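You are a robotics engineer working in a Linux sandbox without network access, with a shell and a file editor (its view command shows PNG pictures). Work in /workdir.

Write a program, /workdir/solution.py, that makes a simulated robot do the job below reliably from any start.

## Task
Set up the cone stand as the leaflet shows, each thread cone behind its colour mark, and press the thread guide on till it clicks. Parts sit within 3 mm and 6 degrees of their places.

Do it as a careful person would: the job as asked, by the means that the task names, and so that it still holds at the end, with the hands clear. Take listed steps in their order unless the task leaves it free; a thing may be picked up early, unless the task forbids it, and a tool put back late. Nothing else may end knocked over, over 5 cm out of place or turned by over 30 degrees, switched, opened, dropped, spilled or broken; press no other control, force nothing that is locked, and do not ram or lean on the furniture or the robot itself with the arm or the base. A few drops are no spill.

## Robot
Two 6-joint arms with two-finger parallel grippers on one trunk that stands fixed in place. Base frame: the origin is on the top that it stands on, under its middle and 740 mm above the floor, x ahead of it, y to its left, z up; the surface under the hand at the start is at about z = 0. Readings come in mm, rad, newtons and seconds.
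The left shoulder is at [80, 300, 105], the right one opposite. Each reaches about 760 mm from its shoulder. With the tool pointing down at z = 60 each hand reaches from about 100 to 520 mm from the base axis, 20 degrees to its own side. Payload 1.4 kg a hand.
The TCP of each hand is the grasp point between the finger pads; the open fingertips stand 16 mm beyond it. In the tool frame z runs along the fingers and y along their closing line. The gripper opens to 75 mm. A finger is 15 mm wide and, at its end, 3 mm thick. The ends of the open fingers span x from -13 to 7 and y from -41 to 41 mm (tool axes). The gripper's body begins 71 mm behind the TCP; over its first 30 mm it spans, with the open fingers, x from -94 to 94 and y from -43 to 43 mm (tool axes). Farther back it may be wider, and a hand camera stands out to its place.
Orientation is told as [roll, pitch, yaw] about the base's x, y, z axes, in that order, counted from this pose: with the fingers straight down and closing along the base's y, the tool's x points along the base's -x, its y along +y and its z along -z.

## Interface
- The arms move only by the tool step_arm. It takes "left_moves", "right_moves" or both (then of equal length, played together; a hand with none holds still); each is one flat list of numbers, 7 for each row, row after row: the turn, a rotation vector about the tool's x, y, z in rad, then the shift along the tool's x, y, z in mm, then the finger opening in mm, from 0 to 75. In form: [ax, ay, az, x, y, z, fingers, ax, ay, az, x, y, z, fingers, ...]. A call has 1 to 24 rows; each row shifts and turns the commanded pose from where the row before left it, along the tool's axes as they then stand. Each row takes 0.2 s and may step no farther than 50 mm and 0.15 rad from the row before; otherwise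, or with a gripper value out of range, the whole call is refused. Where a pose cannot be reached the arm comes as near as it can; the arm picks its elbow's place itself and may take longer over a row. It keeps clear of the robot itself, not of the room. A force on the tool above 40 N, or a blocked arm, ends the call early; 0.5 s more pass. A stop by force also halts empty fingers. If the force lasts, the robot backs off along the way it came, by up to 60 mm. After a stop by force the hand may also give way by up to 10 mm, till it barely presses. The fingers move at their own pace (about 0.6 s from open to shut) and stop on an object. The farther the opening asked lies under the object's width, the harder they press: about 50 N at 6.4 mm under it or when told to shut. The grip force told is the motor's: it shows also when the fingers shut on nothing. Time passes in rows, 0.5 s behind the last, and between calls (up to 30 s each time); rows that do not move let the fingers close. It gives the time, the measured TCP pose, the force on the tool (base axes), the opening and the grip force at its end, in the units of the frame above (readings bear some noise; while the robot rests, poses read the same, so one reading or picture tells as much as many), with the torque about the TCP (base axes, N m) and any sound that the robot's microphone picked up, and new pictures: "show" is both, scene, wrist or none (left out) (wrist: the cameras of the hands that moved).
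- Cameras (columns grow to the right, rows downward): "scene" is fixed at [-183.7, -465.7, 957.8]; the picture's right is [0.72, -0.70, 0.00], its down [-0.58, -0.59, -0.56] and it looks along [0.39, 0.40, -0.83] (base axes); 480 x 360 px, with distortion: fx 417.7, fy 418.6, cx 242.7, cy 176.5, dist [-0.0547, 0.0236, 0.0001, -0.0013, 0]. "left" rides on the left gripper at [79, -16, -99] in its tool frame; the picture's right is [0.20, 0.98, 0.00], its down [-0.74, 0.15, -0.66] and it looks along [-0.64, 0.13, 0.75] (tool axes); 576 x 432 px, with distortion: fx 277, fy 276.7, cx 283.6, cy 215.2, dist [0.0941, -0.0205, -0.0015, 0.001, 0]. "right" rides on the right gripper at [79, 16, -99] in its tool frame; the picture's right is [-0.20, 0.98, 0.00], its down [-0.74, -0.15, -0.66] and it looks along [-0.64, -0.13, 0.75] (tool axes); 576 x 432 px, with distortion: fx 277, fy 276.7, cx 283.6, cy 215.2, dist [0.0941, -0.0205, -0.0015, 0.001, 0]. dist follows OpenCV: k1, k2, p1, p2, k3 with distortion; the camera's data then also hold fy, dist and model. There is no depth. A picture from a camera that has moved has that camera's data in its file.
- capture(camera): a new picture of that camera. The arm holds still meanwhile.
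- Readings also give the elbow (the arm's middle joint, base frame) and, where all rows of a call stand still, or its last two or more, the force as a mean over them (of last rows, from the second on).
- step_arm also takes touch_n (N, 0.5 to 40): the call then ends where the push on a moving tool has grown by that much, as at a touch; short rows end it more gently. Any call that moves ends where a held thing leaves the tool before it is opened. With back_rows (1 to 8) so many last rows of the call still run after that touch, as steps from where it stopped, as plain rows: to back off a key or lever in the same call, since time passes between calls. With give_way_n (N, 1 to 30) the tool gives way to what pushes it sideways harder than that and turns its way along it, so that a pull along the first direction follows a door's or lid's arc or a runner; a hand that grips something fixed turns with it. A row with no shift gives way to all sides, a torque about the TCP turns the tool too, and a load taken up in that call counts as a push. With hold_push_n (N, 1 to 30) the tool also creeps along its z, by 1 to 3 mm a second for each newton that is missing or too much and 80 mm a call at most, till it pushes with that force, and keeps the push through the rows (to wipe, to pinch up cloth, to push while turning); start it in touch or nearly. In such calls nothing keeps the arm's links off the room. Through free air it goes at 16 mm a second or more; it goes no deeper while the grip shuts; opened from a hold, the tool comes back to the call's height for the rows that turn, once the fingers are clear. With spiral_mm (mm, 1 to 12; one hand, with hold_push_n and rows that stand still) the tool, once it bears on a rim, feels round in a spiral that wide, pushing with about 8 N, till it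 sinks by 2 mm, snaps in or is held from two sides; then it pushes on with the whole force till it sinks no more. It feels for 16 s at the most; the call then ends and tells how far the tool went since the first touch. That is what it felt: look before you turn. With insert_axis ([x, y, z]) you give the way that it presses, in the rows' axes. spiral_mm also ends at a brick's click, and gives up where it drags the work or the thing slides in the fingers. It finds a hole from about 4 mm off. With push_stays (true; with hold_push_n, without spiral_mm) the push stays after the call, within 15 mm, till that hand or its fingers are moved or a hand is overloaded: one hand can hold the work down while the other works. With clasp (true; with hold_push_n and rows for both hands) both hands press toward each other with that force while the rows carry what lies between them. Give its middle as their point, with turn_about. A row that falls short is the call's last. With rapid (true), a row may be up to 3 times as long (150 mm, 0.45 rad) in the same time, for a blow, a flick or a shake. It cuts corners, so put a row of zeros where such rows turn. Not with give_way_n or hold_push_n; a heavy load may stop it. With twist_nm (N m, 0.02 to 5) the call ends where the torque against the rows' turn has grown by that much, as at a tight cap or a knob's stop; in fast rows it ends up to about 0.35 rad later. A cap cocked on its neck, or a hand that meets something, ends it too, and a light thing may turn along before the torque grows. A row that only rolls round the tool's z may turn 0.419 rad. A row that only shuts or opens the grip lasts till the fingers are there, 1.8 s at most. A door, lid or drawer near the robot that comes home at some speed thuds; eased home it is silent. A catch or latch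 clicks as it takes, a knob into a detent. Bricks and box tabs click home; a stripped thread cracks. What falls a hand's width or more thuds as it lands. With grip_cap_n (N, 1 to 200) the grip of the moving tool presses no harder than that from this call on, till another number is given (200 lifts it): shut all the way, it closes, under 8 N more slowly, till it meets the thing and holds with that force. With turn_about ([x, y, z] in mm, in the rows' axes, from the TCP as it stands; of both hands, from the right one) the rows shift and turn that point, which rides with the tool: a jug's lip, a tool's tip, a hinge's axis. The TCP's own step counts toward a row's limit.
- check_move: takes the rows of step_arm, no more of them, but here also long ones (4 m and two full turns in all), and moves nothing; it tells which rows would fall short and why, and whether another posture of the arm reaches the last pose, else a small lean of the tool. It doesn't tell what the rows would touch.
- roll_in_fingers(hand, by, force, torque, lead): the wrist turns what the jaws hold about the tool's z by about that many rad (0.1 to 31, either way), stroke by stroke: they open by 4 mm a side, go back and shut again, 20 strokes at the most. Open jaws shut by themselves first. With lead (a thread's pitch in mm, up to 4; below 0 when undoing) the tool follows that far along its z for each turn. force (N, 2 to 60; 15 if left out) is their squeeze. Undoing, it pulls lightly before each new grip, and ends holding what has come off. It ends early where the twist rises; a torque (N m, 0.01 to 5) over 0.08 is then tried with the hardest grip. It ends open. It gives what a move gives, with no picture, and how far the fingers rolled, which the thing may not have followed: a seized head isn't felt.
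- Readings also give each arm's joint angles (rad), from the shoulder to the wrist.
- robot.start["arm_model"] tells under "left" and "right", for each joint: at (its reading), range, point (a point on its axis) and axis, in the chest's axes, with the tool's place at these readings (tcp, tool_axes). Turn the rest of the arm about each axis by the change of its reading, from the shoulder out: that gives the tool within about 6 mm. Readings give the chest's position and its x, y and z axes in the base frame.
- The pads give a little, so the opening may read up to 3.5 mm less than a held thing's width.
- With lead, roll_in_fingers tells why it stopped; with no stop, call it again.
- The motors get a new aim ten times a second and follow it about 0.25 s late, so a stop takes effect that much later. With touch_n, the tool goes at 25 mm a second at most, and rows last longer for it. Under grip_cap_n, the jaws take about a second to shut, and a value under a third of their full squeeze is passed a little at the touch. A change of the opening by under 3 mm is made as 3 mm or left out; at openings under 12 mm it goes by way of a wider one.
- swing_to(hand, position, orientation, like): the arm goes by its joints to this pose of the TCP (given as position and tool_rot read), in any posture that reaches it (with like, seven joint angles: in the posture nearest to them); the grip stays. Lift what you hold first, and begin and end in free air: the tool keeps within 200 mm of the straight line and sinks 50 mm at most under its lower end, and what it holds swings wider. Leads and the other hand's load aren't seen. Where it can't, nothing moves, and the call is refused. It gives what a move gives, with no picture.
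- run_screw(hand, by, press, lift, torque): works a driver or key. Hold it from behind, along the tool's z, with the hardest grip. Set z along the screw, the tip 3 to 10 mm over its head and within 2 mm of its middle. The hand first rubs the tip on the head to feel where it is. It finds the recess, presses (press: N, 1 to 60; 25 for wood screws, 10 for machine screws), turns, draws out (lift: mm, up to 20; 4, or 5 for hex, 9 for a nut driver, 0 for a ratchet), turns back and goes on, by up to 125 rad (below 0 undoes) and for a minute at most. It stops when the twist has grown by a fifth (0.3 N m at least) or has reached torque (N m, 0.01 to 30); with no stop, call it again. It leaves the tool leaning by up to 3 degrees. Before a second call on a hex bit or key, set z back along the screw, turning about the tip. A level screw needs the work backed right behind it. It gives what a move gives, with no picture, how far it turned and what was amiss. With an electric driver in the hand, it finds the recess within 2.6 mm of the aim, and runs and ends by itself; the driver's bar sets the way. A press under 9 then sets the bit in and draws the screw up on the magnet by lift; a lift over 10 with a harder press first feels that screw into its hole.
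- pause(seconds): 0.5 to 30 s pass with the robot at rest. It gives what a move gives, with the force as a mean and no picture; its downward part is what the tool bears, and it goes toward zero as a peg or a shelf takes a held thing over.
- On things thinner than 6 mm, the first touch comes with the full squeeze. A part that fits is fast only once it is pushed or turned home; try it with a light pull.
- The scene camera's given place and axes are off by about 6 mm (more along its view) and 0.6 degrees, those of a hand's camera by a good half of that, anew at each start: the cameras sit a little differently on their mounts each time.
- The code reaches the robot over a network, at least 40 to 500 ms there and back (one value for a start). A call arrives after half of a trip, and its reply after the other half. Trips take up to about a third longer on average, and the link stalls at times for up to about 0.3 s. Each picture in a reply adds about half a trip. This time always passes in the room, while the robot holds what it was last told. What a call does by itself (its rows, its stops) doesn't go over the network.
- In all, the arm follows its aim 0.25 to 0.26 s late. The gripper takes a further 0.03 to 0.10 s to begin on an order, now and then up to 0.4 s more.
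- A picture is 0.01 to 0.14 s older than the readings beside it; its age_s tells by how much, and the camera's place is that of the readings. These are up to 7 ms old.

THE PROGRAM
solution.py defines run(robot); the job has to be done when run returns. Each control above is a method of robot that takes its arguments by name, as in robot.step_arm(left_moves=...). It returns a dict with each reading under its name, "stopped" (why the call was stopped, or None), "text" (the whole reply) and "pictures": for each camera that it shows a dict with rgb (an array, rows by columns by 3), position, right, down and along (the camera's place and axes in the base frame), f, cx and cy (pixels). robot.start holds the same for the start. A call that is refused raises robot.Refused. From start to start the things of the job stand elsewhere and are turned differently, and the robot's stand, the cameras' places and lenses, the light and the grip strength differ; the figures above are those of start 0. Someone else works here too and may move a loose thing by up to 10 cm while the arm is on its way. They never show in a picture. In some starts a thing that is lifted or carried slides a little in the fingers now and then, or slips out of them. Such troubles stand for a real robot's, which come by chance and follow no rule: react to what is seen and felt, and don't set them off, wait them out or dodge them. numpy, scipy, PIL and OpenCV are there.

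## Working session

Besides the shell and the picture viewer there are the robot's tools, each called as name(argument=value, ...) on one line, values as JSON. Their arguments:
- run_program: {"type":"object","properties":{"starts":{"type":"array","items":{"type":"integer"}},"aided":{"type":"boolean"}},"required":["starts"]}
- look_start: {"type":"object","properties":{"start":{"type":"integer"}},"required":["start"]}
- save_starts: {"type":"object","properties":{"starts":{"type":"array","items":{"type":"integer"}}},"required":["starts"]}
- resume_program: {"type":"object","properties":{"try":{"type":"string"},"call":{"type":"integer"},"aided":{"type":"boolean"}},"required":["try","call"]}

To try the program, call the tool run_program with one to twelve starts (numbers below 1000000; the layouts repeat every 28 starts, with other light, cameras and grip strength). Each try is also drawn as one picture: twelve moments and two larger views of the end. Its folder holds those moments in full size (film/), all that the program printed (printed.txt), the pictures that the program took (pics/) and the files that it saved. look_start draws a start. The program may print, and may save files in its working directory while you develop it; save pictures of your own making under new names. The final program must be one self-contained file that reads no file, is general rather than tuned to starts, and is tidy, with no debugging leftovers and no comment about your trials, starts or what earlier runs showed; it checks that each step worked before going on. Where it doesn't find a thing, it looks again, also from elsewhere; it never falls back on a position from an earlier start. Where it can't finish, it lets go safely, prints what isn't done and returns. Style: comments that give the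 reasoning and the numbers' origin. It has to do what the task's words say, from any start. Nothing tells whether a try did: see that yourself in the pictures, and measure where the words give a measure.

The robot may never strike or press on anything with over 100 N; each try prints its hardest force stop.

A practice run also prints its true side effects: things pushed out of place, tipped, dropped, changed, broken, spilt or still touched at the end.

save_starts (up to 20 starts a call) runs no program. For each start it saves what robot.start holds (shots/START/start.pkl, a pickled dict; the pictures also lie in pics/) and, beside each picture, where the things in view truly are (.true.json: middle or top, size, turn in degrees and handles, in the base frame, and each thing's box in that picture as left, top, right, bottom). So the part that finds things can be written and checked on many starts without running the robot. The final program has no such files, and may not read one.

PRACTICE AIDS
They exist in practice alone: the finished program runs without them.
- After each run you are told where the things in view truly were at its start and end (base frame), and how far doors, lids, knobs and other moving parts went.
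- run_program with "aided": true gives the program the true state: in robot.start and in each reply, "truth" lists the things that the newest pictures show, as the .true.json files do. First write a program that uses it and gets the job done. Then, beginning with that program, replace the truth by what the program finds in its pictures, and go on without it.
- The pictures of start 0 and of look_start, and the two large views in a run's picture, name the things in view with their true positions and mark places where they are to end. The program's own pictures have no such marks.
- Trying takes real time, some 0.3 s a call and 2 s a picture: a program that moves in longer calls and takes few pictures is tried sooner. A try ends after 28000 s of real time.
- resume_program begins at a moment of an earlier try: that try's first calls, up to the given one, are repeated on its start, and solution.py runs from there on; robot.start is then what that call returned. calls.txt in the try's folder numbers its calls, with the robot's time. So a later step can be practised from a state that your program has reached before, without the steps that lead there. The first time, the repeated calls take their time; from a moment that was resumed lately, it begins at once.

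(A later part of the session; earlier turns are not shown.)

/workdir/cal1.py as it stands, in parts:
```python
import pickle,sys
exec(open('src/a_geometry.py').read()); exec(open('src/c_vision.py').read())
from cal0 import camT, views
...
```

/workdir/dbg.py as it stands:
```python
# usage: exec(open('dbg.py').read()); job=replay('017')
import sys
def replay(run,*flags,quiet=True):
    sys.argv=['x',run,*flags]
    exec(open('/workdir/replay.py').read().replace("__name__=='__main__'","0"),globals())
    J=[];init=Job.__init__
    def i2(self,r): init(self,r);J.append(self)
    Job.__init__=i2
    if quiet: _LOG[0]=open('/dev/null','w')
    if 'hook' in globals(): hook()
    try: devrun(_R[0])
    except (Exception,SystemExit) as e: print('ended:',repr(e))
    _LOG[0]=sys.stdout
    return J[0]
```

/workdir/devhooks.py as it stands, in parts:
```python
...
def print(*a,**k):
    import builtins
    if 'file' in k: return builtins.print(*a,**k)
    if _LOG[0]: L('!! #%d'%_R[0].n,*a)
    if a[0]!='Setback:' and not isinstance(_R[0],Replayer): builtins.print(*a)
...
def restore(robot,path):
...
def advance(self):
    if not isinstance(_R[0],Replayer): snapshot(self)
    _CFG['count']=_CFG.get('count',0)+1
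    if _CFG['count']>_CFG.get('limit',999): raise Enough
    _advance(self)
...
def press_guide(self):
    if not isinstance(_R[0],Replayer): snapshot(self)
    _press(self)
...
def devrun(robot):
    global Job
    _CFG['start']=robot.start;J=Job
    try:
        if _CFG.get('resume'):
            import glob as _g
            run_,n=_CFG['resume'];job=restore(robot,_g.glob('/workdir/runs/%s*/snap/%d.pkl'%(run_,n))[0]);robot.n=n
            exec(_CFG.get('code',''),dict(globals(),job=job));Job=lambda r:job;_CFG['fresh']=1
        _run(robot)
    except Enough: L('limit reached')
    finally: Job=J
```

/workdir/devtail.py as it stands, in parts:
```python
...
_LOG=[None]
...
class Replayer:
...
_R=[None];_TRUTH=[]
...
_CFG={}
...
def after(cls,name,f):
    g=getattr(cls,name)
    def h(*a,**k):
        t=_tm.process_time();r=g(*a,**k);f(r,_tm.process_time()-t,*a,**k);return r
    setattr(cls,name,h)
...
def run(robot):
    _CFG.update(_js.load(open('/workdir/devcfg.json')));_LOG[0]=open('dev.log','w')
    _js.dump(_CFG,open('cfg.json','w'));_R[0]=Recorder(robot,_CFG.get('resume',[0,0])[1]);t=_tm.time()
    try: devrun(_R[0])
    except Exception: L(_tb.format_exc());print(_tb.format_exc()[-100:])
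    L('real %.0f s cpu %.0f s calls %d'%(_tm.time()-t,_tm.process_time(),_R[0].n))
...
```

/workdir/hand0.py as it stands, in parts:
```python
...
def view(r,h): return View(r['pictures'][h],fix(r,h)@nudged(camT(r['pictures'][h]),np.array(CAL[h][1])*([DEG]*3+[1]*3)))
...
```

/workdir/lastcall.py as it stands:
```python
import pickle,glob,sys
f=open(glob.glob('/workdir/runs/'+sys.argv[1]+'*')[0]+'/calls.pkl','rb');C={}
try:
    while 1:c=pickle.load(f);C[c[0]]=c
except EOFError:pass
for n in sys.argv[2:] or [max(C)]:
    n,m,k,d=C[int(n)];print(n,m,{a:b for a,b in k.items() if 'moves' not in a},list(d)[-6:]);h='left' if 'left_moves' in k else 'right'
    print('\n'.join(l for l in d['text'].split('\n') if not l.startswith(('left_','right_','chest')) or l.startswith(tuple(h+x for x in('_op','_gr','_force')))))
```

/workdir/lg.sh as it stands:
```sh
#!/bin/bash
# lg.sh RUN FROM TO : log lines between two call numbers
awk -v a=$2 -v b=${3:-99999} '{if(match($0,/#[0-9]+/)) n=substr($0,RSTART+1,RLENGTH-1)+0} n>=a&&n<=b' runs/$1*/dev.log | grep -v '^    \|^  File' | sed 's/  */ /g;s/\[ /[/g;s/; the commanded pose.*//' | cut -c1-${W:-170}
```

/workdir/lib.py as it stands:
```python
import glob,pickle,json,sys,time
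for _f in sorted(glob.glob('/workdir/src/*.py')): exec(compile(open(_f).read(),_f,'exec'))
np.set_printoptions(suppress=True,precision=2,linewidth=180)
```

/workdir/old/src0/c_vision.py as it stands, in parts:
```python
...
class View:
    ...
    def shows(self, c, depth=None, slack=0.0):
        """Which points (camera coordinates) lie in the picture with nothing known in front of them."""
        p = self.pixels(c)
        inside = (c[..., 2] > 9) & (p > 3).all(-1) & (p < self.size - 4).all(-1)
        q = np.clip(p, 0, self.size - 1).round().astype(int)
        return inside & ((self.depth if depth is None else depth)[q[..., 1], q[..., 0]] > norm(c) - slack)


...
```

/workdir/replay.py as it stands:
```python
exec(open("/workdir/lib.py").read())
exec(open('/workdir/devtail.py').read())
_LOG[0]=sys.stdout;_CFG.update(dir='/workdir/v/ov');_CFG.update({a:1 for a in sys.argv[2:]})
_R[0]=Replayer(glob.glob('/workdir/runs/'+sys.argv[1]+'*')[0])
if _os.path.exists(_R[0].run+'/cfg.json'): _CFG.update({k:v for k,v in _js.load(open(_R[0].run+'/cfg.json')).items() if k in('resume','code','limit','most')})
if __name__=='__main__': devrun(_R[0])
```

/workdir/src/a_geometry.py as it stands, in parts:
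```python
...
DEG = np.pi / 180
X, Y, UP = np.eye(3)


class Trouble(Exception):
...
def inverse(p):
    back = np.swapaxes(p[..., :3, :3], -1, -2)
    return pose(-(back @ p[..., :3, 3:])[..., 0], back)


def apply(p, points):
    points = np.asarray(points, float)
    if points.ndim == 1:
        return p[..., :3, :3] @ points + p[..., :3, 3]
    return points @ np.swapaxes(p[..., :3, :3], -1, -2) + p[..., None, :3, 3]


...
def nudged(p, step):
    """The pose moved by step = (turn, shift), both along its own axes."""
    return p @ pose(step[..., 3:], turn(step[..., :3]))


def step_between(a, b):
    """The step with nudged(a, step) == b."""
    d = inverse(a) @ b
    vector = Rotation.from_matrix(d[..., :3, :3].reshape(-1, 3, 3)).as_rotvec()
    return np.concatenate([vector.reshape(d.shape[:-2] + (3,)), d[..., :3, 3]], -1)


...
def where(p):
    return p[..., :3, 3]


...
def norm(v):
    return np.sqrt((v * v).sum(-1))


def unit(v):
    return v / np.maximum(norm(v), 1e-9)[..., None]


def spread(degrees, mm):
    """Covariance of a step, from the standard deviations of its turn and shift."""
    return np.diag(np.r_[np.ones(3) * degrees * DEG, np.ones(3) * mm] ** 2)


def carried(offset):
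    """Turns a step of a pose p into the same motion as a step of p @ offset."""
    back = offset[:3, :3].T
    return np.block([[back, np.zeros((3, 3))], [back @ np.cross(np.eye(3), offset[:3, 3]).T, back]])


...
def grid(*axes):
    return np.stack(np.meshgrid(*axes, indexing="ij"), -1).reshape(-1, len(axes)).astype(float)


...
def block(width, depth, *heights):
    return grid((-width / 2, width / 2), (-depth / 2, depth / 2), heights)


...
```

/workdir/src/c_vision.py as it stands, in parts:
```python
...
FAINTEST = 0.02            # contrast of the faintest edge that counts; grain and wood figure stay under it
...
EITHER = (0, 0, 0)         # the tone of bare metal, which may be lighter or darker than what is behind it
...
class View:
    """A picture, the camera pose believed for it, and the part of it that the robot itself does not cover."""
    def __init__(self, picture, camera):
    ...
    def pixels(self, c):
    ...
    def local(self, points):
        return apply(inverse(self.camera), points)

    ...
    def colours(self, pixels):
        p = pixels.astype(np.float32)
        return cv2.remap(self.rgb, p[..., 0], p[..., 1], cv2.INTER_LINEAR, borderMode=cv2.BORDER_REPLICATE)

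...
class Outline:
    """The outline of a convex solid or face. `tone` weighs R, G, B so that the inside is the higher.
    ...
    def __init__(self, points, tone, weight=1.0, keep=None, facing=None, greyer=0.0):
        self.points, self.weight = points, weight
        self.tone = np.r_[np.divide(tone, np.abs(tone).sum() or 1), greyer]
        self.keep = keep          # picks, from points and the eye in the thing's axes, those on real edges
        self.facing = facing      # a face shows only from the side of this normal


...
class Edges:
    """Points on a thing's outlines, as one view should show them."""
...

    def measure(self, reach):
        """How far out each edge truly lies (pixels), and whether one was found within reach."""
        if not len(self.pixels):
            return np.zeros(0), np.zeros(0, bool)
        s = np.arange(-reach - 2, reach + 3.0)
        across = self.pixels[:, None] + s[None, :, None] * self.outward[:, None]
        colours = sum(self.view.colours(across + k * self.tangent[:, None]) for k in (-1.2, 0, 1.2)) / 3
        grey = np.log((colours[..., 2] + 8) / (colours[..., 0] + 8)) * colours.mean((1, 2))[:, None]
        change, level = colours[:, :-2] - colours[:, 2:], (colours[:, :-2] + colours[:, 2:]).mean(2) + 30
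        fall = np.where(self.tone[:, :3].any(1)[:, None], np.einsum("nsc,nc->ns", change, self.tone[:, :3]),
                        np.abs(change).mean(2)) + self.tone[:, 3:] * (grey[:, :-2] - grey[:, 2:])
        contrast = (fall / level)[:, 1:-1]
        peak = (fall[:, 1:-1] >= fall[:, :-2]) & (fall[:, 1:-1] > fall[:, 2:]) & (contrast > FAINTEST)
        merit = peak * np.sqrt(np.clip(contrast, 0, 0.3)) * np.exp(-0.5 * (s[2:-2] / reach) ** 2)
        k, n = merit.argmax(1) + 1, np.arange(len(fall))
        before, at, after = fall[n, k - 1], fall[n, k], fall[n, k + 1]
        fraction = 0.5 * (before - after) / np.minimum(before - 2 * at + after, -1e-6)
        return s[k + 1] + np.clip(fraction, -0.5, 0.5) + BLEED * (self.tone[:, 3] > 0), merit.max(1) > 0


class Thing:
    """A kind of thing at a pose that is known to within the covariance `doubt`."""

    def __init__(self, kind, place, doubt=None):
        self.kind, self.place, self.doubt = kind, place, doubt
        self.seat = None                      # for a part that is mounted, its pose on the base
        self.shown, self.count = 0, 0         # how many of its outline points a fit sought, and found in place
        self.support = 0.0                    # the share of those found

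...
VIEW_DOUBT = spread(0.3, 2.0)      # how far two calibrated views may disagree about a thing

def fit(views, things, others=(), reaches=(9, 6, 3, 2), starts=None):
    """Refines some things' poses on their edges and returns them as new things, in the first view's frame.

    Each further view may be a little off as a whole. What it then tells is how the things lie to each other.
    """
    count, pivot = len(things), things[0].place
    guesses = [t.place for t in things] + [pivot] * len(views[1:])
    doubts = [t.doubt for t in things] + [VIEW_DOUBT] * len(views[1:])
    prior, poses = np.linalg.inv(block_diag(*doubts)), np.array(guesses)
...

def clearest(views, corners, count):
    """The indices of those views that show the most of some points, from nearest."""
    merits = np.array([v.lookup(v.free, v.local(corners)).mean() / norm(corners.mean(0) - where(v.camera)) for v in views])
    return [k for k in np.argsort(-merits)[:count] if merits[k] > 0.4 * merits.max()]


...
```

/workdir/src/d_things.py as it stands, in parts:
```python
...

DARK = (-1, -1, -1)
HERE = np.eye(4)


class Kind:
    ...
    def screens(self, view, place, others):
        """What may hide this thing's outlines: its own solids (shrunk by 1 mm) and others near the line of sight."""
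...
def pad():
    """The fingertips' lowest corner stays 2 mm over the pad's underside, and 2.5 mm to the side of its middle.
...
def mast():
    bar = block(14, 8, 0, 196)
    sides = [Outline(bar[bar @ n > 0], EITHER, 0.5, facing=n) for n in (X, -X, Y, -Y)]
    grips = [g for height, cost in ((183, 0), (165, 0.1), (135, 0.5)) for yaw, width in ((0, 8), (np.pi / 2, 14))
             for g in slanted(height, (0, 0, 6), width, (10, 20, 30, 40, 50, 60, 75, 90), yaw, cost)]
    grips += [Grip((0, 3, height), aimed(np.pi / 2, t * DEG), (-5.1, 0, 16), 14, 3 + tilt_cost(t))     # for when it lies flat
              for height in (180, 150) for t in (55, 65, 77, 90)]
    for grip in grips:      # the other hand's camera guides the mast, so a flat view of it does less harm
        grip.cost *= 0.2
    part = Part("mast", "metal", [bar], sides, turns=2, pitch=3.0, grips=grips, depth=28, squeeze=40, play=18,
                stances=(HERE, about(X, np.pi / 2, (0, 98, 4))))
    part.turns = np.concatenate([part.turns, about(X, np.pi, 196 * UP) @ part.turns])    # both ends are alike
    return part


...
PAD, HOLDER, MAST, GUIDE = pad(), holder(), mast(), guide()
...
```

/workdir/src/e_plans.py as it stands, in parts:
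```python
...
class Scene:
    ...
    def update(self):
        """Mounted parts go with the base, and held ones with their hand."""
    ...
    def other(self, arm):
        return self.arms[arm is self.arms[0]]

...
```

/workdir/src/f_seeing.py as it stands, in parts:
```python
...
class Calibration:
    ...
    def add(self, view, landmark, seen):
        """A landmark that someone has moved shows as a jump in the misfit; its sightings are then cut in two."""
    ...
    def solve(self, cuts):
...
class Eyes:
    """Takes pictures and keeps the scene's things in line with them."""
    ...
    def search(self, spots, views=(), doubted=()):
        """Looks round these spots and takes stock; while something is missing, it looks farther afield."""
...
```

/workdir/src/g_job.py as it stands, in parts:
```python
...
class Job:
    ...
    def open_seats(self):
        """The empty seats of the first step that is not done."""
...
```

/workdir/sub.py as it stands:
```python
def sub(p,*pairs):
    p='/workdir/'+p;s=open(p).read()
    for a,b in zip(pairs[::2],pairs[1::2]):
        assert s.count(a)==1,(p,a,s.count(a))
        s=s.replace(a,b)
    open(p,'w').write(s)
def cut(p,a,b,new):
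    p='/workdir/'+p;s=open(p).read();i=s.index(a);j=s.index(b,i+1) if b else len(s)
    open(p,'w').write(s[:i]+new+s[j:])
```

```bash
cd /workdir && W=150 ./lg.sh 023_start5 255 290 | grep -v 'watcher'; echo ...; W=150 ./lg.sh 023_start5 330 392 | grep -v 'watcher\|appr'; echo; W=150 ./lg.sh 023_start9 296 345 | grep -v watcher
```

```text
 appr #255 short 0.0 miss [0.6 1.1 -0.2] [-0.2 0.2 -0.2] F [2.2, 0.8, 0.1]
 grip #256 32.4 12.4
 see #258 v1 holder d[0.6 0.1 0.3] 2.0deg s0.87 n36 at [401.6 184.6 40. ] 
 see #264 v2 base d[0.7 -1.1 1.8] 0.2deg s0.87 n307 | holder d[-0.8 0.8 0.2] 1.1deg s0.82 n47 rel [-57.1 -2.2 107.6] [0.9 0.6] 
 appr #267 short 0.0 miss [-0.2 -0.2 -0.1] [-0. 0. 0.1] F [-0.1, 0.4, 0.3]
 sink #268 17.8 of 19.9 F [0.4, -0.2, 0.5]
 see #270 v2 base d[0.3 0. -0.1] 0.1deg s0.89 n337 | holder d[0.6 -0.3 1.5] 7.2deg s0.42 n19 rel [-52.9 0.8 71.9] [2. -6.9] FAIL
!! #270 Setback: the cone holder is not where it was
 see #274 v1 holder d[0.6 -0.6 -0.4] 0.5deg s0.90 n33 at [286. -39.2 99.1] 
stock #286 3 views 1s missing []
== #286 779s cone holder [186. 448. 197.] -> [-54. 0. 20.] left cost 0.1 tilt 32 0.1s
...
== #332 895s yellow thread cone [393. -395. 8.] -> [-132. 0. 20.] right cost 0.0 tilt 25 0.1s
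 see #338 v1 cone d[-0.2 -1.1 0.5] 1.2deg s1.00 n89 at [392.7 -395.6 8.2] 
 grip #343 44.6 20.2
 see #345 v1 cone d[4.7 -1.9 -15.1] 5.5deg s0.44 n47 at [393.7 -395.3 24.3] FAIL
!! #345 Setback: the yellow thread cone is not where it was
 see #349 v1 cone d[7.4 -2.2 -11.7] 5.8deg s0.39 n40 at [397.5 -395.6 33.1] FAIL
 #351 r 13r [228.3 -25.8 182.9] F [1.4, 1.5, 1.2] w 17.8 0.1 stopped in row 5 (right hand): the held thing left the tool
!! #351 Setback: the right arm stopped in row 5 (right hand): the held thing left the tool
stock #380 7 views 1s missing []
== #380 1032s green thread cone [266. -440. 8.] -> [-54. 0. 20.] right cost 0.0 tilt 18 4.0s
 see #384 v1 cone d[-1.3 -0.8 -0.2] 0.1deg s1.00 n100 at [264.7 -441.2 8.2] 
 grip #389 44.3 21.6
 see #391 v1 cone d[-0.4 -0.3 0.6] 0.3deg s0.78 n87 at [261.8 -439. 39.6] 

 grip #296 31.0 15.1
 see #298 v1 holder d[-0.9 -4.8 -0.8] 2.5deg s0.75 n33 at [430.8 290.3 48.9] 
 see #304 v2 base d[0.1 -0.2 3.1] 0.2deg s0.84 n152 | holder d[-0.9 1.5 0.7] 1.6deg s0.56 n37 rel [-133.4 -1.4 104.8] [1.2 -1.6] 
 appr #306 short 0.0 miss [0.3 0.3 1.4] [-0. -0. 0.2] F [-0.4, -1.1, 0.4]
 sink #307 14.4 of 21.4 F [-0.3, 0.5, 1.2]
 see #309 v2 base d[0.4 0.1 -0.7] 0.1deg s0.82 n155 | holder d[-1.7 1.2 -0.7] 3.5deg s0.53 n37 rel [-130.8 0.8 75.2] [-1.3 2.3] 
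 sink #313 20.7 of 58.2 F [0.7, -0.6, -1.4]
!! #313 Setback: the cone holder sticks on its way down
 see #317 v1 holder d[0.4 -0.1 -0.3] 1.2deg s0.75 n26 at [277.3 1.5 105.4] 
stock #330 3 views 0s missing []
== #330 832s cone holder [179. 439. 196.] -> [-132. 0. 20.] left cost 0.5 tilt 32 0.1s
 see #339 v2 base d[1.8 -0. 0.3] 0.2deg s0.93 n137 | holder d[0.7 -0.6 0.4] 2.1deg s0.81 n52 rel [-133. -0.9 106.8] [0.5 -2.1] 
 appr #342 short 0.0 miss [-0.5 0.3 -0.4] [-0.2 0.1 -0.2] F [0.1, 0.3, 0.8]
 sink #343 19.3 of 19.6 F [-1.0, -0.2, 0.3]
 see #345 v2 base d[1.3 0.1 0.4] 0.3deg s0.93 n184 | holder d[0.7 -0.2 -0.1] 0.3deg s0.70 n45 rel [-132. 0.3 68.4] [-0.3 0.4] 
```

```bash
cd /workdir && cat > ovm.py <<'E'
import cv2,numpy as np,sys,glob
# ovm.py cols scale RUN:N[:view[:x0,y0,x1,y1]] ...
ims=[]
for a in sys.argv[3:]:
    p=a.split(':');f=glob.glob('runs/%s*/ov/%03d_*'%(p[0],int(p[1])));v=int(p[2]) if len(p)>2 else 0
    if f: im=cv2.imread(f[0])[:,1152*v:1152*(v+1)]
    else: im=cv2.resize(cv2.imread(glob.glob('runs/%s*/pics/%03d_*.png'%(p[0],int(p[1])))[0])[::-1,::-1],None,fx=2,fy=2)
    if len(p)>3: x0,y0,x1,y1=[int(float(c)*s) for c,s in zip(p[3].split(','),(1152,864,1152,864))];im=im[y0:y1,x0:x1]
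    k=float(sys.argv[2])*1152/im.shape[1];im=cv2.resize(im,None,fx=k,fy=k,interpolation=cv2.INTER_AREA);cv2.putText(im,a[4:22],(4,16),0,.5,(0,255,255),1);ims.append(im)
h=max(i.shape[0] for i in ims);w=max(i.shape[1] for i in ims);c=int(sys.argv[1]);W=np.zeros((h*((len(ims)+c-1)//c),w*c,3),np.uint8)
for j,i in enumerate(ims): W[j//c*h:j//c*h+i.shape[0],j%c*w:j%c*w+i.shape[1]]=i
cv2.imwrite('v/a.png',W)
E
C=.25,.4,.8,.95; python3 ovm.py 4 .36 023_start6:94:0:$C 023_start6:102:0:$C 023_start6:108:0:$C 023_start6:149:0:$C 023_start6:94:1:$C 023_start6:102:1:$C  023_start6:255:1:$C 023_start6:322:0:$C 023_start5:338 023_start5:345 023_start5:349 023_start5:270:0:$C
```

```text
(no output)
```

View /workdir/v/a.png

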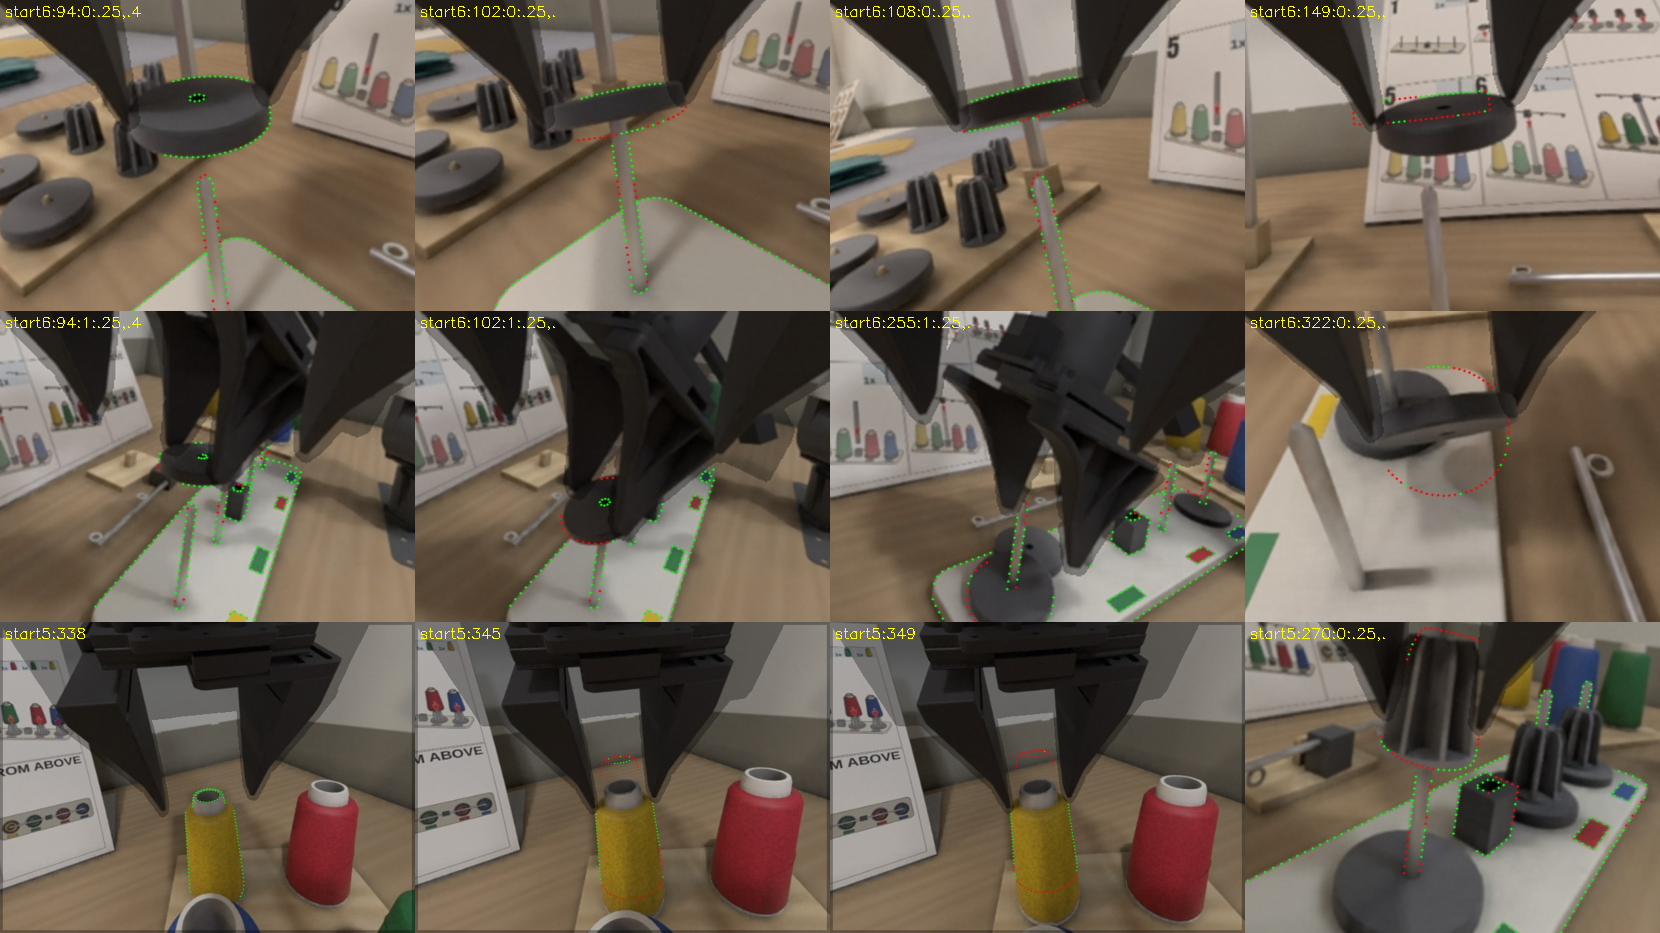

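```bash
cd /workdir && cat > st.py <<'E'
import re,glob,sys,numpy as np
np.set_printoptions(precision=1,suppress=True,linewidth=200)
num=lambda s:np.array([float(x) for x in re.findall(r'-?\d+\.?\d*',s)])
ent={};fin={}
for f in sorted(sum([glob.glob('runs/%s*/dev.log'%r) for r in sys.argv[1:]],[])):
    sinks=0
    for l in open(f):
        if l.startswith('=='): sinks=0
        if l.startswith('  sink'): sinks+=1
        m=re.search(r'(base|mast) d\[(.*?)\].*\| (\w+) d\[(.*?)\] ([\d.]+)deg s([\d.]+).*rel \[(.*?)\] \[(.*?)\]',l)
        if m and sinks==1: ent.setdefault(m[3],[]).append(np.r_[(num(m[4])-num(m[2]))[:2],float(m[6])]);sinks=10
        elif m and sinks==11:
            r=num(m[7]);u=min((-132,-54,0,54,132),key=lambda u:abs(u-r[0]));fin.setdefault(m[3],[]).append(np.r_[r[0]-u,r[1],r[2],num(m[8]),float(m[6])])
for k,v in ent.items(): v=np.array(v);print('enter',k,np.sort(np.hypot(v[:,0],v[:,1])),'\n   s',(np.sort(v[:,2])*100).round().astype(int))
for k,v in fin.items():
    v=np.array(v);h={'cone':53,'mast':98,'pad':4,'guide':13}[k];print('final',k,np.sort(np.hypot(*(v[:,:2]+h*np.radians(v[:,3:5])).T)),'\n   foot',np.sort(np.hypot(*v[:,:2].T)),'\n   tilt',np.sort(np.hypot(*v[:,3:5].T)),'\n   z',np.sort(v[:,2]))
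E
python3 st.py 023; python3 lastcall.py 023_start9 310 311 312 313 2>&1 | cut -c1-220 | tail -12;  python3 lastcall.py 023_start6 99 100 138 2>&1 | cut -c1-220 | tail
```

```text
enter pad [0.1 0.3 0.3 0.4 0.6 0.6 0.6 0.7 0.7 0.8 0.8 0.8 0.9 0.9 1.  1.  1.1 1.2 1.3 1.3 1.4 1.6 1.6 1.8 2.  2.5] 
   s [58 65 66 69 73 74 74 75 75 75 76 77 78 79 79 80 82 82 82 82 82 83 83 84 85 88]
enter holder [0.2 0.3 0.4 0.4 0.4 0.4 0.5 0.7 0.7 0.8 0.9 0.9 1.  1.2 1.3 1.4 1.4 1.5 1.5 1.7 2.3 2.4 2.4 3.  3.4 4. ] 
   s [42 51 51 53 55 59 61 61 62 64 64 64 66 70 71 74 75 75 77 77 78 78 78 79 80 85]
enter cone [0.1 0.1 0.2 0.2 0.2 0.4 0.4 0.4 0.5 0.6 0.7 0.7 0.8 0.9 0.9 0.9 0.9 1.  1.  1.  1.3 1.4 1.6 1.8] 
   s [66 66 66 67 70 71 72 72 73 73 73 74 74 74 74 75 75 75 78 79 79 82 88 90]
enter mast [0.2 0.3 0.7 3.7] 
   s [70 71 84 87]
enter guide [0.6 0.7 5.4] 
   s [69 73 73]
final pad [0.3 0.4 0.4 0.4 0.5 0.5 0.5 0.6 0.6 0.6 0.7 0.7 0.7 0.7 0.8 0.8 0.8 0.8 0.9 0.9 1.1 1.1 1.1 1.6] 
   foot [0.3 0.4 0.4 0.4 0.4 0.5 0.5 0.6 0.6 0.6 0.6 0.6 0.7 0.7 0.7 0.8 0.8 0.8 0.9 0.9 1.  1.  1.1 1.6] 
   tilt [0.1 0.1 0.2 0.3 0.4 0.5 0.5 0.5 0.5 0.6 0.6 0.6 0.7 0.7 0.7 0.7 0.7 0.8 0.8 0.8 0.9 0.9 0.9 1. ] 
   z [10.6 11.  11.  11.1 11.2 11.2 11.2 11.3 11.3 11.4 11.4 11.5 11.5 11.6 11.6 11.7 11.7 11.7 11.7 11.7 11.8 11.8 11.9 14. ]
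final cone [0.2 0.3 0.4 0.8 0.8 0.9 1.  1.  1.1 1.2 1.3 1.3 1.4 1.4 1.4 1.4 1.4 1.4 1.5 1.5 1.7 1.8 1.8 1.9] 
   foot [0.2 0.4 0.6 0.8 0.8 1.  1.1 1.1 1.2 1.2 1.3 1.4 1.4 1.5 1.5 1.5 1.6 1.6 1.7 1.7 1.7 1.8 1.8 1.8] 
   tilt [0.1 0.1 0.1 0.1 0.2 0.2 0.2 0.2 0.2 0.2 0.2 0.3 0.3 0.3 0.3 0.3 0.3 0.3 0.3 0.4 0.4 0.4 0.4 0.5] 
   z [18.7 19.2 19.5 19.5 19.6 19.6 19.6 19.6 19.7 19.7 19.8 19.8 19.8 19.8 19.9 19.9 19.9 19.9 20.  20.  20.  20.1 20.2 20.6]
final mast [0.3 0.6 0.7 2.3] 
   foot [0.1 0.3 0.4 2.9] 
   tilt [0.1 0.2 0.2 0.7] 
   z [11.8 12.  12.  23.6]
final guide [0.5 0.6 2.7] 
   foot [0.3 0.6 3.1] 
   tilt [0.6 0.9 1.8] 
   z [178.5 178.6 191.3]
left_force: [1.2, -0.7, -0.2]
left_opening: 31.0
left_gripper_force: 14.7
left joints allow a turn about the tool's z of: [2.269, -1.92]
stopped in row 6 (left hand): the force on the tool changed by as much as was asked; the commanded pose now lies on the row's line, as far along as the tool got
313 step_arm {'touch_n': 10.0} ['right_elbow', "left joints allow a turn about the tool's z of", 'chest position', 'chest axes', 'stopped in row 5 (left hand)', 'pictures']
clock: 784.4
left_force: [0.7, -0.6, -1.4]
left_opening: 31.0
left_gripper_force: 14.7
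left joints allow a turn about the tool's z of: [2.269, -1.92]
stopped in row 5 (left hand): the force on the tool changed by as much as was asked; the commanded pose now lies on the row's line, as far along as the tool got
right_force: [0.0, -1.8, 4.4]
right_opening: 48.4
right_gripper_force: 3.6
right joints allow a turn about the tool's z of: [2.269, -2.094]
138 step_arm {'touch_n': 10.0} ['right_joint angles', 'right_elbow', "right joints allow a turn about the tool's z of", 'chest position', 'chest axes', 'pictures']
clock: 430.1
right_force: [-0.3, 0.1, 2.9]
right_opening: 48.4
right_gripper_force: 4.4
right joints allow a turn about the tool's z of: [1.222, -2.967]
```

```bash
cd /workdir && cp -r src bak/src4 && cat > grab.py <<'E'
# grab.py RUN : replays a run and saves the inputs of every measure call
exec(open('dbg.py').read())
import os
run_=sys.argv[1];DATA=[]
def hook():
    g=Eyes.measure
    def m(self,views,things):
        sc=self.scene;sc.update()
        d=dict(n=_R[0].n,colours=J_[0].colours if J_ else None,views=[dict({k:v for k,v in v.__dict__.items() if k not in('arm','rgb')},side=v.arm.side,file=[f for (n,c),f in _R[0].file.items() if c==v.arm.side and n==v.n][0]) for v in views],
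          things=[(t.kind.name,t.place,t.seat) for t in sc.things],asked=[sc.things.index(t) for t in things],
          arms=[dict(errors=a.errors,mount=a.mount,reading=a.reading,width=a.width,load=sc.things.index(a.load) if a.load else None,grip=a.grip and a.grip.__dict__) for a in sc.arms],walls=sc.walls,floor=sc.floor,start={k:v for k,v in _R[0].start.items() if k!='pictures'})
        DATA.append(d);g(self,views,things);d['after']=[t.place for t in things]
    Eyes.measure=m
    p=Eyes.picture
    def pic(self,arm): v=p(self,arm);v.n=_R[0].n;return v
    Eyes.picture=pic
    i=Job.__init__
    def i3(self,r): i(self,r);J_.append(self)
    Job.__init__=i3
J_=[]
job=replay(run_)
os.makedirs('data',exist_ok=True)
for d in DATA:
    for v in d['views']: v['free']=cv2.imencode('.png',v['free'])[1]
pickle.dump(DATA,open('data/%s.pkl'%run_,'wb'));sys.stdout.write('%s %d %d\n'%(run_,len(DATA),_R[0].n))
E
(for s in 0 1 2; do timeout 900 python3 grab.py 023_start$s; done > g1.txt 2>&1 &  for s in 5 6 9; do timeout 900 python3 grab.py 023_start$s; done > g2.txt 2>&1; wait); cat g1.txt g2.txt | cut -c1-200
```

```text
023_start0 32 271
023_start1 53 440
023_start2 68 512
023_start5 36 309
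023_start6 9 138
023_start9 41 356
```

```bash
cd /workdir && cat >> devhooks.py <<'E'
def dump_measure(self,views,things):
    sc=self.scene;sc.update();_os.makedirs(_CFG.get('mdir','meas'),exist_ok=True)
    d=dict(n=_R[0].n,colours=_CFG['job'].colours,views=[dict({k:v for k,v in v.__dict__.items() if k not in('arm','rgb','free')},side=v.arm.side,free=cv2.imencode('.png',v.free)[1]) for v in views],
      things=[(t.kind.name,t.place,t.seat) for t in sc.things],asked=[sc.things.index(t) for t in things],setbacks=[],
      arms=[dict({k:getattr(a,k) for k in('errors','mount','given_mount','mount_support','opening','reading','width')},reply={},load=sc.things.index(a.load) if a.load else None,grip=a.grip and a.grip.__dict__) for a in sc.arms],walls=sc.walls,floor=sc.floor,start={k:v for k,v in _CFG['start'].items() if k!='pictures'})
    _pk.dump(d,open('%s/%03d.pkl'%(_CFG.get('mdir','meas'),_R[0].n),'wb'))
_m2=Eyes.measure
def measure2(self,views,things,*a,**k):
    if not _CFG.get('nodump'): dump_measure(self,views,things)
    return _m2(self,views,things,*a,**k)
Eyes.measure=measure2
after(Eyes,'picture',lambda r,t,*a:setattr(r,'n',_R[0].n))
after(Job,'__init__',lambda r,t,self,robot:_CFG.update(job=self))
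E
sed -i 's/^    _js.dump(_CFG,open/    _js.dump(dict(_CFG),open/' devtail.py
cat > grab.py <<'E'
# grab.py RUN : replays each advance of a run from its snapshot and saves the inputs of every measure call
import sys
sys.argv=['x',sys.argv[1]]
exec(open('/workdir/replay.py').read().replace("__name__=='__main__'","0"))
R=_R[0];_LOG[0]=open('/dev/null','w');_CFG['mdir']=R.run+'/meas';_CFG['most']=99;_CFG['limit']=9999
for n in sorted(int(f.split('/')[-1][:-4]) for f in glob.glob(R.run+'/snap/*')):
    R.i=[c[0] for c in R.calls].index(n);R.n=n;job=restore(R,R.run+'/snap/%d.pkl'%n)
    try: job.advance() if job.open_seats() else job.press_guide()
    except (Trouble,SystemExit) as e: sys.stdout.write('%s %d: %s; '%(sys.argv[1],n,e))
E
(for s in 0 1 2; do timeout 900 python3 grab.py 023_start$s; done > g1.txt 2>&1 &  for s in 5 6 9; do timeout 900 python3 grab.py 023_start$s; done > g2.txt 2>&1; wait); cat g1.txt g2.txt | sed 's/023_start//g' | cut -c1-1800; ls runs/023*/meas | wc -l; rm -r data
```

```text
0 88: the left arm stopped in row 2 (left hand): the held thing left the tool; the commanded pose is now the measured one; 0 506: the mast is not where it was; 0 548: the mast is not where it was; 0 703: the thread guide is not to be seen; 0 829: the thread guide is not to be seen; 0 952: the thread guide is not to be seen; 1 170: the left arm stopped in row 2 (left hand): the held thing left the tool; the commanded pose is now the measured one; 1 250: replay diverges at 257; 1 460: the mast is not where it was; 5 245: the cone holder is not where it was; 5 332: the yellow thread cone is not where it was; 5 500: the base is not where it was; 5 532: the base is not where it was; 5 552: the base is not where it was; 6 57: the right arm stopped in row 1 (right hand): the held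 thing left the tool; the commanded pose is now the measured one; 6 89: the felt pad is not where it was; 6 127: the felt pad is not where it was; 6 206: the right arm stopped in row 1 (right hand): the held thing left the tool; the commanded pose is now the measured one; 6 238: the felt pad is not where it was; 6 306: the felt pad is not where it was; 6 453: replay diverges at 459; 6 634: the mast is not where it was; 9 285: the cone holder sticks on its way down; 9 478: replay diverges at 493; 9 509: the mast is not where it was; 9 555: the mast is not where it was; 9 576: the mast is not where it was; 9 595: the mast is not where it was; 9 612: the mast is not where it was; 9 639: the mast is not where it was; 
436
```

```bash
cd /workdir && cat > ml.py <<'E'
# loads saved measure calls
exec(open("/workdir/lib.py").read())
exec(open('/workdir/devtail.py').read())
_LOG[0]=sys.stdout;_CFG.update(nodump=1,dir='/workdir/v/ov')
_RP={}
def load(f):
    run=f.split('/meas')[0]
    if run not in _RP: _RP[run]=Replayer(run)
    R=_R[0]=_RP[run];d=pickle.load(open(f,'rb'));R.n=d['n'];job=restore(R,f);views=[]
    for x in d['views']:
        v=View.__new__(View);v.__dict__.update(x);v.free=cv2.imdecode(x['free'],0);v.arm=job.arms[x['side']=='right']
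        v.rgb=cv2.GaussianBlur(cv2.imread(R.file[x['n'],x['side']])[...,::-1].astype(np.float32),(0,0),.6);views.append(v)
    return job,views,[job.scene.things[k] for k in d['asked']]
def cases(pattern,test):
    for f in sorted(glob.glob('/workdir/runs/%s*/meas/*.pkl'%pattern)):
        d=pickle.load(open(f,'rb'))
        if test([d['things'][k][0] for k in d['asked']],d): yield f
def tag(f): return f.split('start')[1].replace('/meas/',':')[:-4]
E
cat > t.py <<'E'
exec(open('ml.py').read())
ims=[];seen=set()
for f in cases('023',lambda names,d:'mast' in names):
    job,views,things=load(f);m=[t for t in things if t.kind is MAST][0]
    for v in views:
        if (f.split('/meas')[0],v.n) in seen: continue
        seen.add((f.split('/meas')[0],v.n))
        z=np.linspace(-15,215,230);c=v.local(apply(m.place,np.outer(z,UP)));p=v.pixels(c);t=unit(np.gradient(p,axis=0));o=t[:,::-1]*(1,-1)
        s=np.arange(-30,30,.6);P=p[:,None]+s[None,:,None]*o[:,None]*(v.focal[0]/norm(c))[:,None,None]*.8
        im=v.colours(P)*(.4+.6*cv2.remap(v.free,*P.astype(np.float32).transpose(2,0,1),0))[...,None]
        im=np.clip(im[::-1,:,::-1]*1.4,0,255).astype(np.uint8).copy();im[::20,50]=(0,0,255);cv2.putText(im,tag(f)+v.side[0],(1,10),0,.38,(0,255,255));ims.append(im)
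print(len(ims));ims+=[0*ims[0]]*(-len(ims)%19)
cv2.imwrite('v/a.png',np.vstack([np.hstack(ims[k:k+19]) for k in range(0,len(ims),19)]))
E
python3 t.py
```

```text
!! #657 72
```

View /workdir/v/a.png

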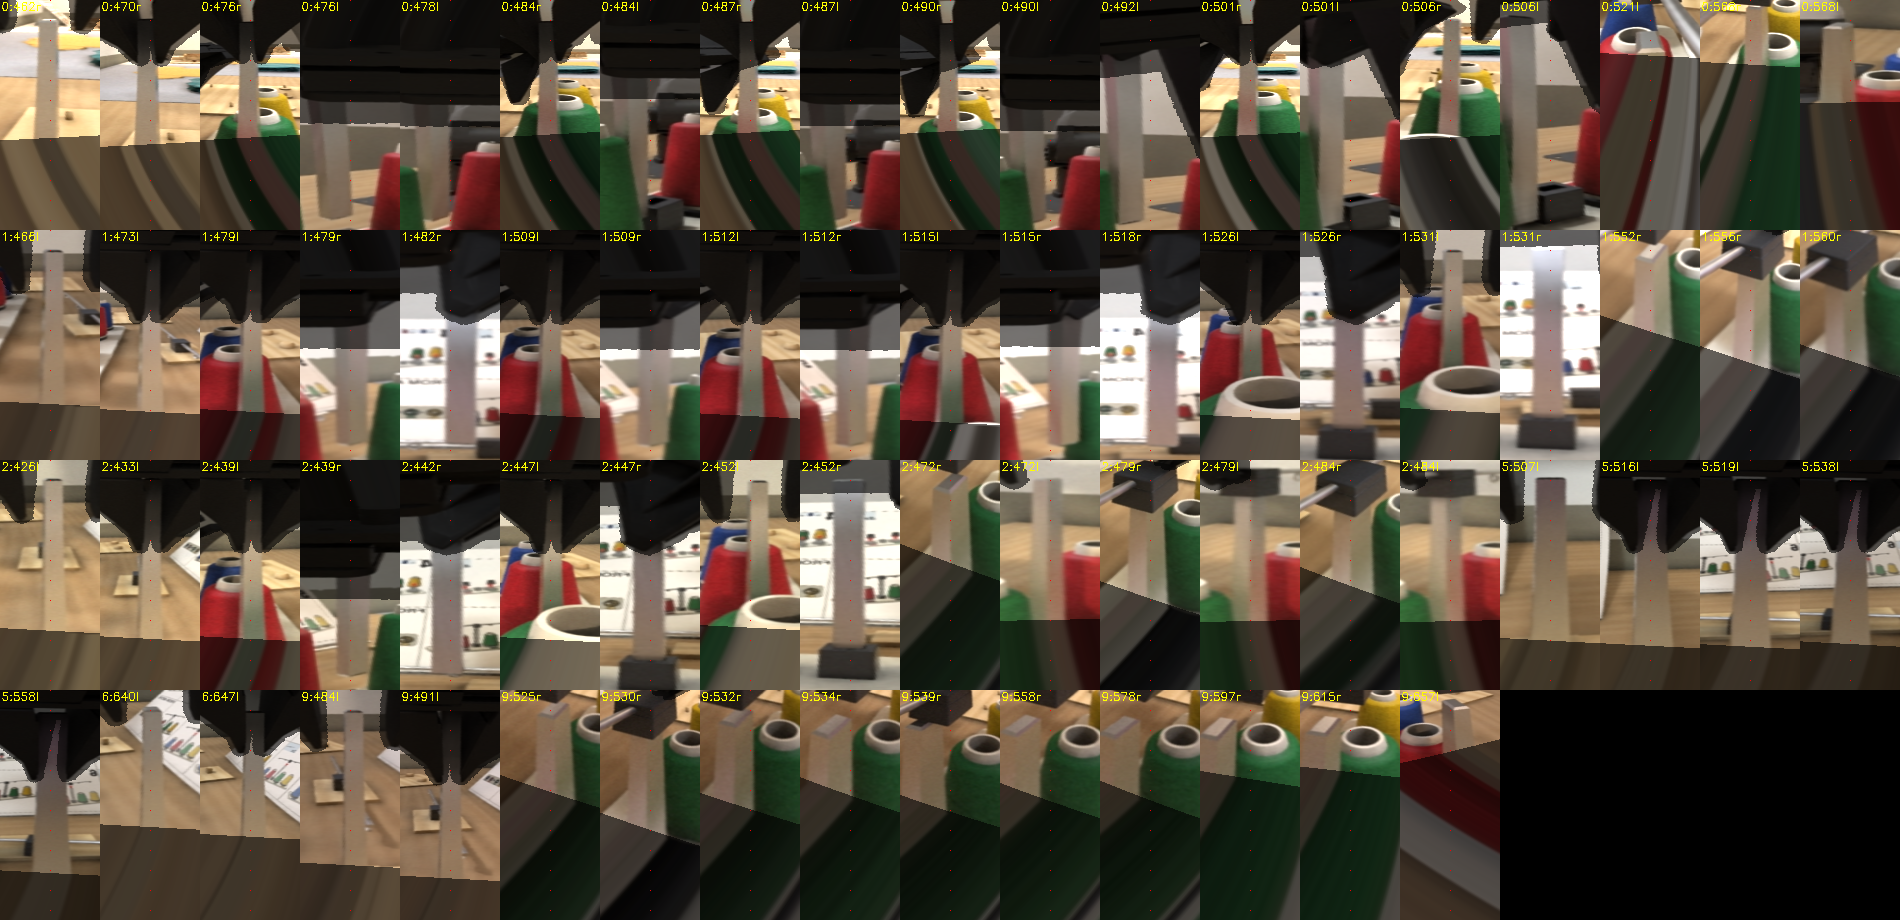

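```bash
cd /workdir && cat sub.py && cat > e.py <<'E'
from sub import *
sub('src/c_vision.py',
'''    def measure(self, reach):
        """How far out each edge truly lies (pixels), and whether one was found within reach."""
''','''    def consensus(self, contrast, reach):
        """How far out each edge lies if the whole outline is shifted to where it meets the most contrast."""
        shifts = grid(*[np.arange(-reach, reach + 1)] * 2)
        shifts = shifts[norm(shifts) <= reach]
        strength = np.tanh(cv2.GaussianBlur(contrast, (5, 1), 1.0).clip(0) / (3 * FAINTEST))
        outs = self.outward @ shifts.T
        score = self.weight @ np.take_along_axis(strength, outs.round().astype(int) + reach, 1)
        return outs[:, (score * (1 - 0.25 * (norm(shifts) / reach) ** 2)).argmax(), None]

    def measure(self, reach, whole=False):
        """How far out each edge truly lies (pixels), and whether one was found within reach.

        Matching the outline as a `whole` first keeps a thin thing's one side from being taken for its other.
        """
''',
'''        merit = peak * np.sqrt(np.clip(contrast, 0, 0.3)) * np.exp(-0.5 * (s[2:-2] / reach) ** 2)
''','''        odd = (s[2:-2] - self.consensus(np.pad(contrast, 1)[1:-1], reach)) / 3 if whole else s[2:-2] / reach
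        merit = peak * (np.abs(odd) < 2) * np.sqrt(np.clip(contrast, 0, 0.3)) * np.exp(-0.5 * odd ** 2)
''')
cut('src/c_vision.py','def fit(','def clearest(','''def fit(views, things, others=(), reaches=(9, 6, 3, 2), whole=0, starts=None):
    """Refines some things' poses on their edges and returns them as new things, in the first view's frame.

    A thing with a seat rides on the first thing, and counts toward its support. Each further view may be a little
    off as a whole; what it then tells is how the things lie to each other. The first `whole` rounds match outlines
    as a whole.
    """
    count, pivot = len(things), things[0].place
    riding = np.array([t.seat is not None for t in things])
    guesses = [t.place if t.seat is None else t.seat for t in things] + [pivot] * len(views[1:])
    doubts = [t.doubt for t in things] + [VIEW_DOUBT] * len(views[1:])
    prior, poses = np.linalg.inv(block_diag(*doubts)), np.array(guesses)
    if starts is not None:
        poses[:count] = starts

    def places():
        return np.where(riding[:, None, None], poses[0] @ poses[:count], poses[:count])

    for number, reach in enumerate(reaches):
        slopes, columns, now = [], [], places()
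        for v, view in enumerate(views):
            shift = poses[count + v - 1] @ inverse(pivot) if v else HERE
            scene = [(t.kind, shift @ p) for t, p in [*zip(things, now), *((t, t.place) for t in others)]]
            for k, (kind, place) in enumerate(scene[:count]):
                edges = Edges(view, kind.outlines, place, kind.screens(view, place, scene[:k] + scene[k + 1:]))
                slope = np.zeros((len(edges.weight), len(poses), 6))
                slope[:, k] = edges.slopes * (1, 1, not kind.round, 1, 1, 1)
                if riding[k]:
                    slope[:, 0] = edges.slopes @ carried(poses[k])
                if v:
                    slope[:, count + v - 1] = edges.slopes @ carried(inverse(pivot) @ now[k])
                slopes.append(slope.reshape(-1, 6 * len(poses)))
                columns.append((*edges.measure(reach, number < whole), edges.weight, np.full(len(slope), k)))
        slope, (offset, seen, weight, owner) = np.vstack(slopes), map(np.concatenate, zip(*columns))
        step, drift = np.zeros(6 * len(poses)), step_between(np.array(guesses), poses).ravel()
        for scale in reach * np.array([1.0, 0.5, 0.3, 0.22, 0.22]):
            trust = seen * weight / (1 + ((offset - slope @ step) / scale) ** 2) ** 2
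            trust = trust / (0.5 + 0.15 * reach) ** 2     # neighbouring points err together
            information = (slope.T * trust) @ slope + prior
            step = np.linalg.solve(information, (slope.T * trust) @ offset - prior @ drift)
        poses = nudged(poses, step.reshape(-1, 6))
    met, doubt = seen & (np.abs(offset - slope @ step) < 0.9), np.linalg.inv(information)
    results = [Thing(t.kind, place, doubt[6 * k:6 * k + 6, 6 * k:6 * k + 6]) for k, (t, place) in enumerate(zip(things, places()))]
    for k, result in enumerate(results):
        mine = (owner == k) | (riding[owner] & (k == 0))
        result.shown, result.count = mine.sum(), (met & mine).sum()
        result.support = weight[met & mine].sum() / max(weight[mine].sum(), 1e-9)
    return results


''')
sub('src/c_vision.py','''    def __init__(self, kind, place, doubt=None):
        self.kind, self.place, self.doubt = kind, place, doubt
        self.seat = None                      # for a part that is mounted, its pose on the base
''','''    def __init__(self, kind, place, doubt=None, seat=None):
        self.kind, self.place, self.doubt = kind, place, doubt
        self.seat = seat                      # for a part that is mounted, its pose on the base
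''')
sub('src/d_things.py','''DARK = (-1, -1, -1)
HERE = np.eye(4)
''','''DARK = (-1, -1, -1)
''','''    bar = block(14, 8, 0, 196)
    sides = [Outline(bar[bar @ n > 0], EITHER, 0.5, facing=n) for n in (X, -X, Y, -Y)]
''','''    """Its faces mirror much the same colour, so only its silhouette shows. Both ends are chamfered."""
    bar = block(14, 8, 0, 196)
    outline = Outline(np.vstack([block(14, 8, 2, 194), block(12, 6, 0, 196)]), EITHER)
''','''"metal", [bar], sides,''','''"metal", [bar], [outline],''')
sub('src/a_geometry.py','''X, Y, UP = np.eye(3)
''','''X, Y, UP = np.eye(3)
HERE = np.eye(4)
''')
E
python3 e.py; cat > t.py <<'E'
exec(open('ml.py').read())
def strip(v,place,label):
    z=np.linspace(-15,215,230);c=v.local(apply(place,np.outer(z,UP)));p=v.pixels(c);t=unit(np.gradient(p,axis=0));o=t[:,::-1]*(1,-1)
    s=np.arange(-24,24,.6);P=p[:,None]+s[None,:,None]*o[:,None]*(v.focal[0]/norm(c))[:,None,None]*.8
    im=v.colours(P)*(.4+.6*cv2.remap(v.free,*P.astype(np.float32).transpose(2,0,1),0))[...,None]
    im=np.clip(im[::-1,:,::-1]*1.4,0,255).astype(np.uint8).copy();im[::10,40]=(0,0,255)
    for j,l in enumerate(label): cv2.putText(im,l,(1,10+12*j),0,.38,(0,255,255))
    return im
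ims=[];seen=set()
for f in cases('023',lambda names,d:'mast' in names and 'thread guide' not in names):
    job,views,things=load(f);m=[t for t in things if t.kind is MAST][0]
    for v in views:
        if (f.split('/meas')[0],v.n) in seen: continue
        seen.add((f.split('/meas')[0],v.n))
        r=fit([v],[Thing(MAST,m.place,spread(1,5))],[t for t in job.scene.things if t is not m],(26,10,4,3,2),whole=2)[0]
        ims.append(strip(v,r.place,[tag(f)+v.side[0],'%.2f %d'%(r.support,r.shown)]))
ims+=[0*ims[0]]*(-len(ims)%18)
cv2.imwrite('v/a.png',np.vstack([np.hstack(ims[k:k+18]) for k in range(0,len(ims),18)]))
E
python3 t.py
```

```text
def sub(p,*pairs):
    p='/workdir/'+p;s=open(p).read()
    for a,b in zip(pairs[::2],pairs[1::2]):
        assert s.count(a)==1,(p,a,s.count(a))
        s=s.replace(a,b)
    open(p,'w').write(s)
def cut(p,a,b,new):
    p='/workdir/'+p;s=open(p).read();i=s.index(a);j=s.index(b,i+1) if b else len(s)
    open(p,'w').write(s[:i]+new+s[j:])
```

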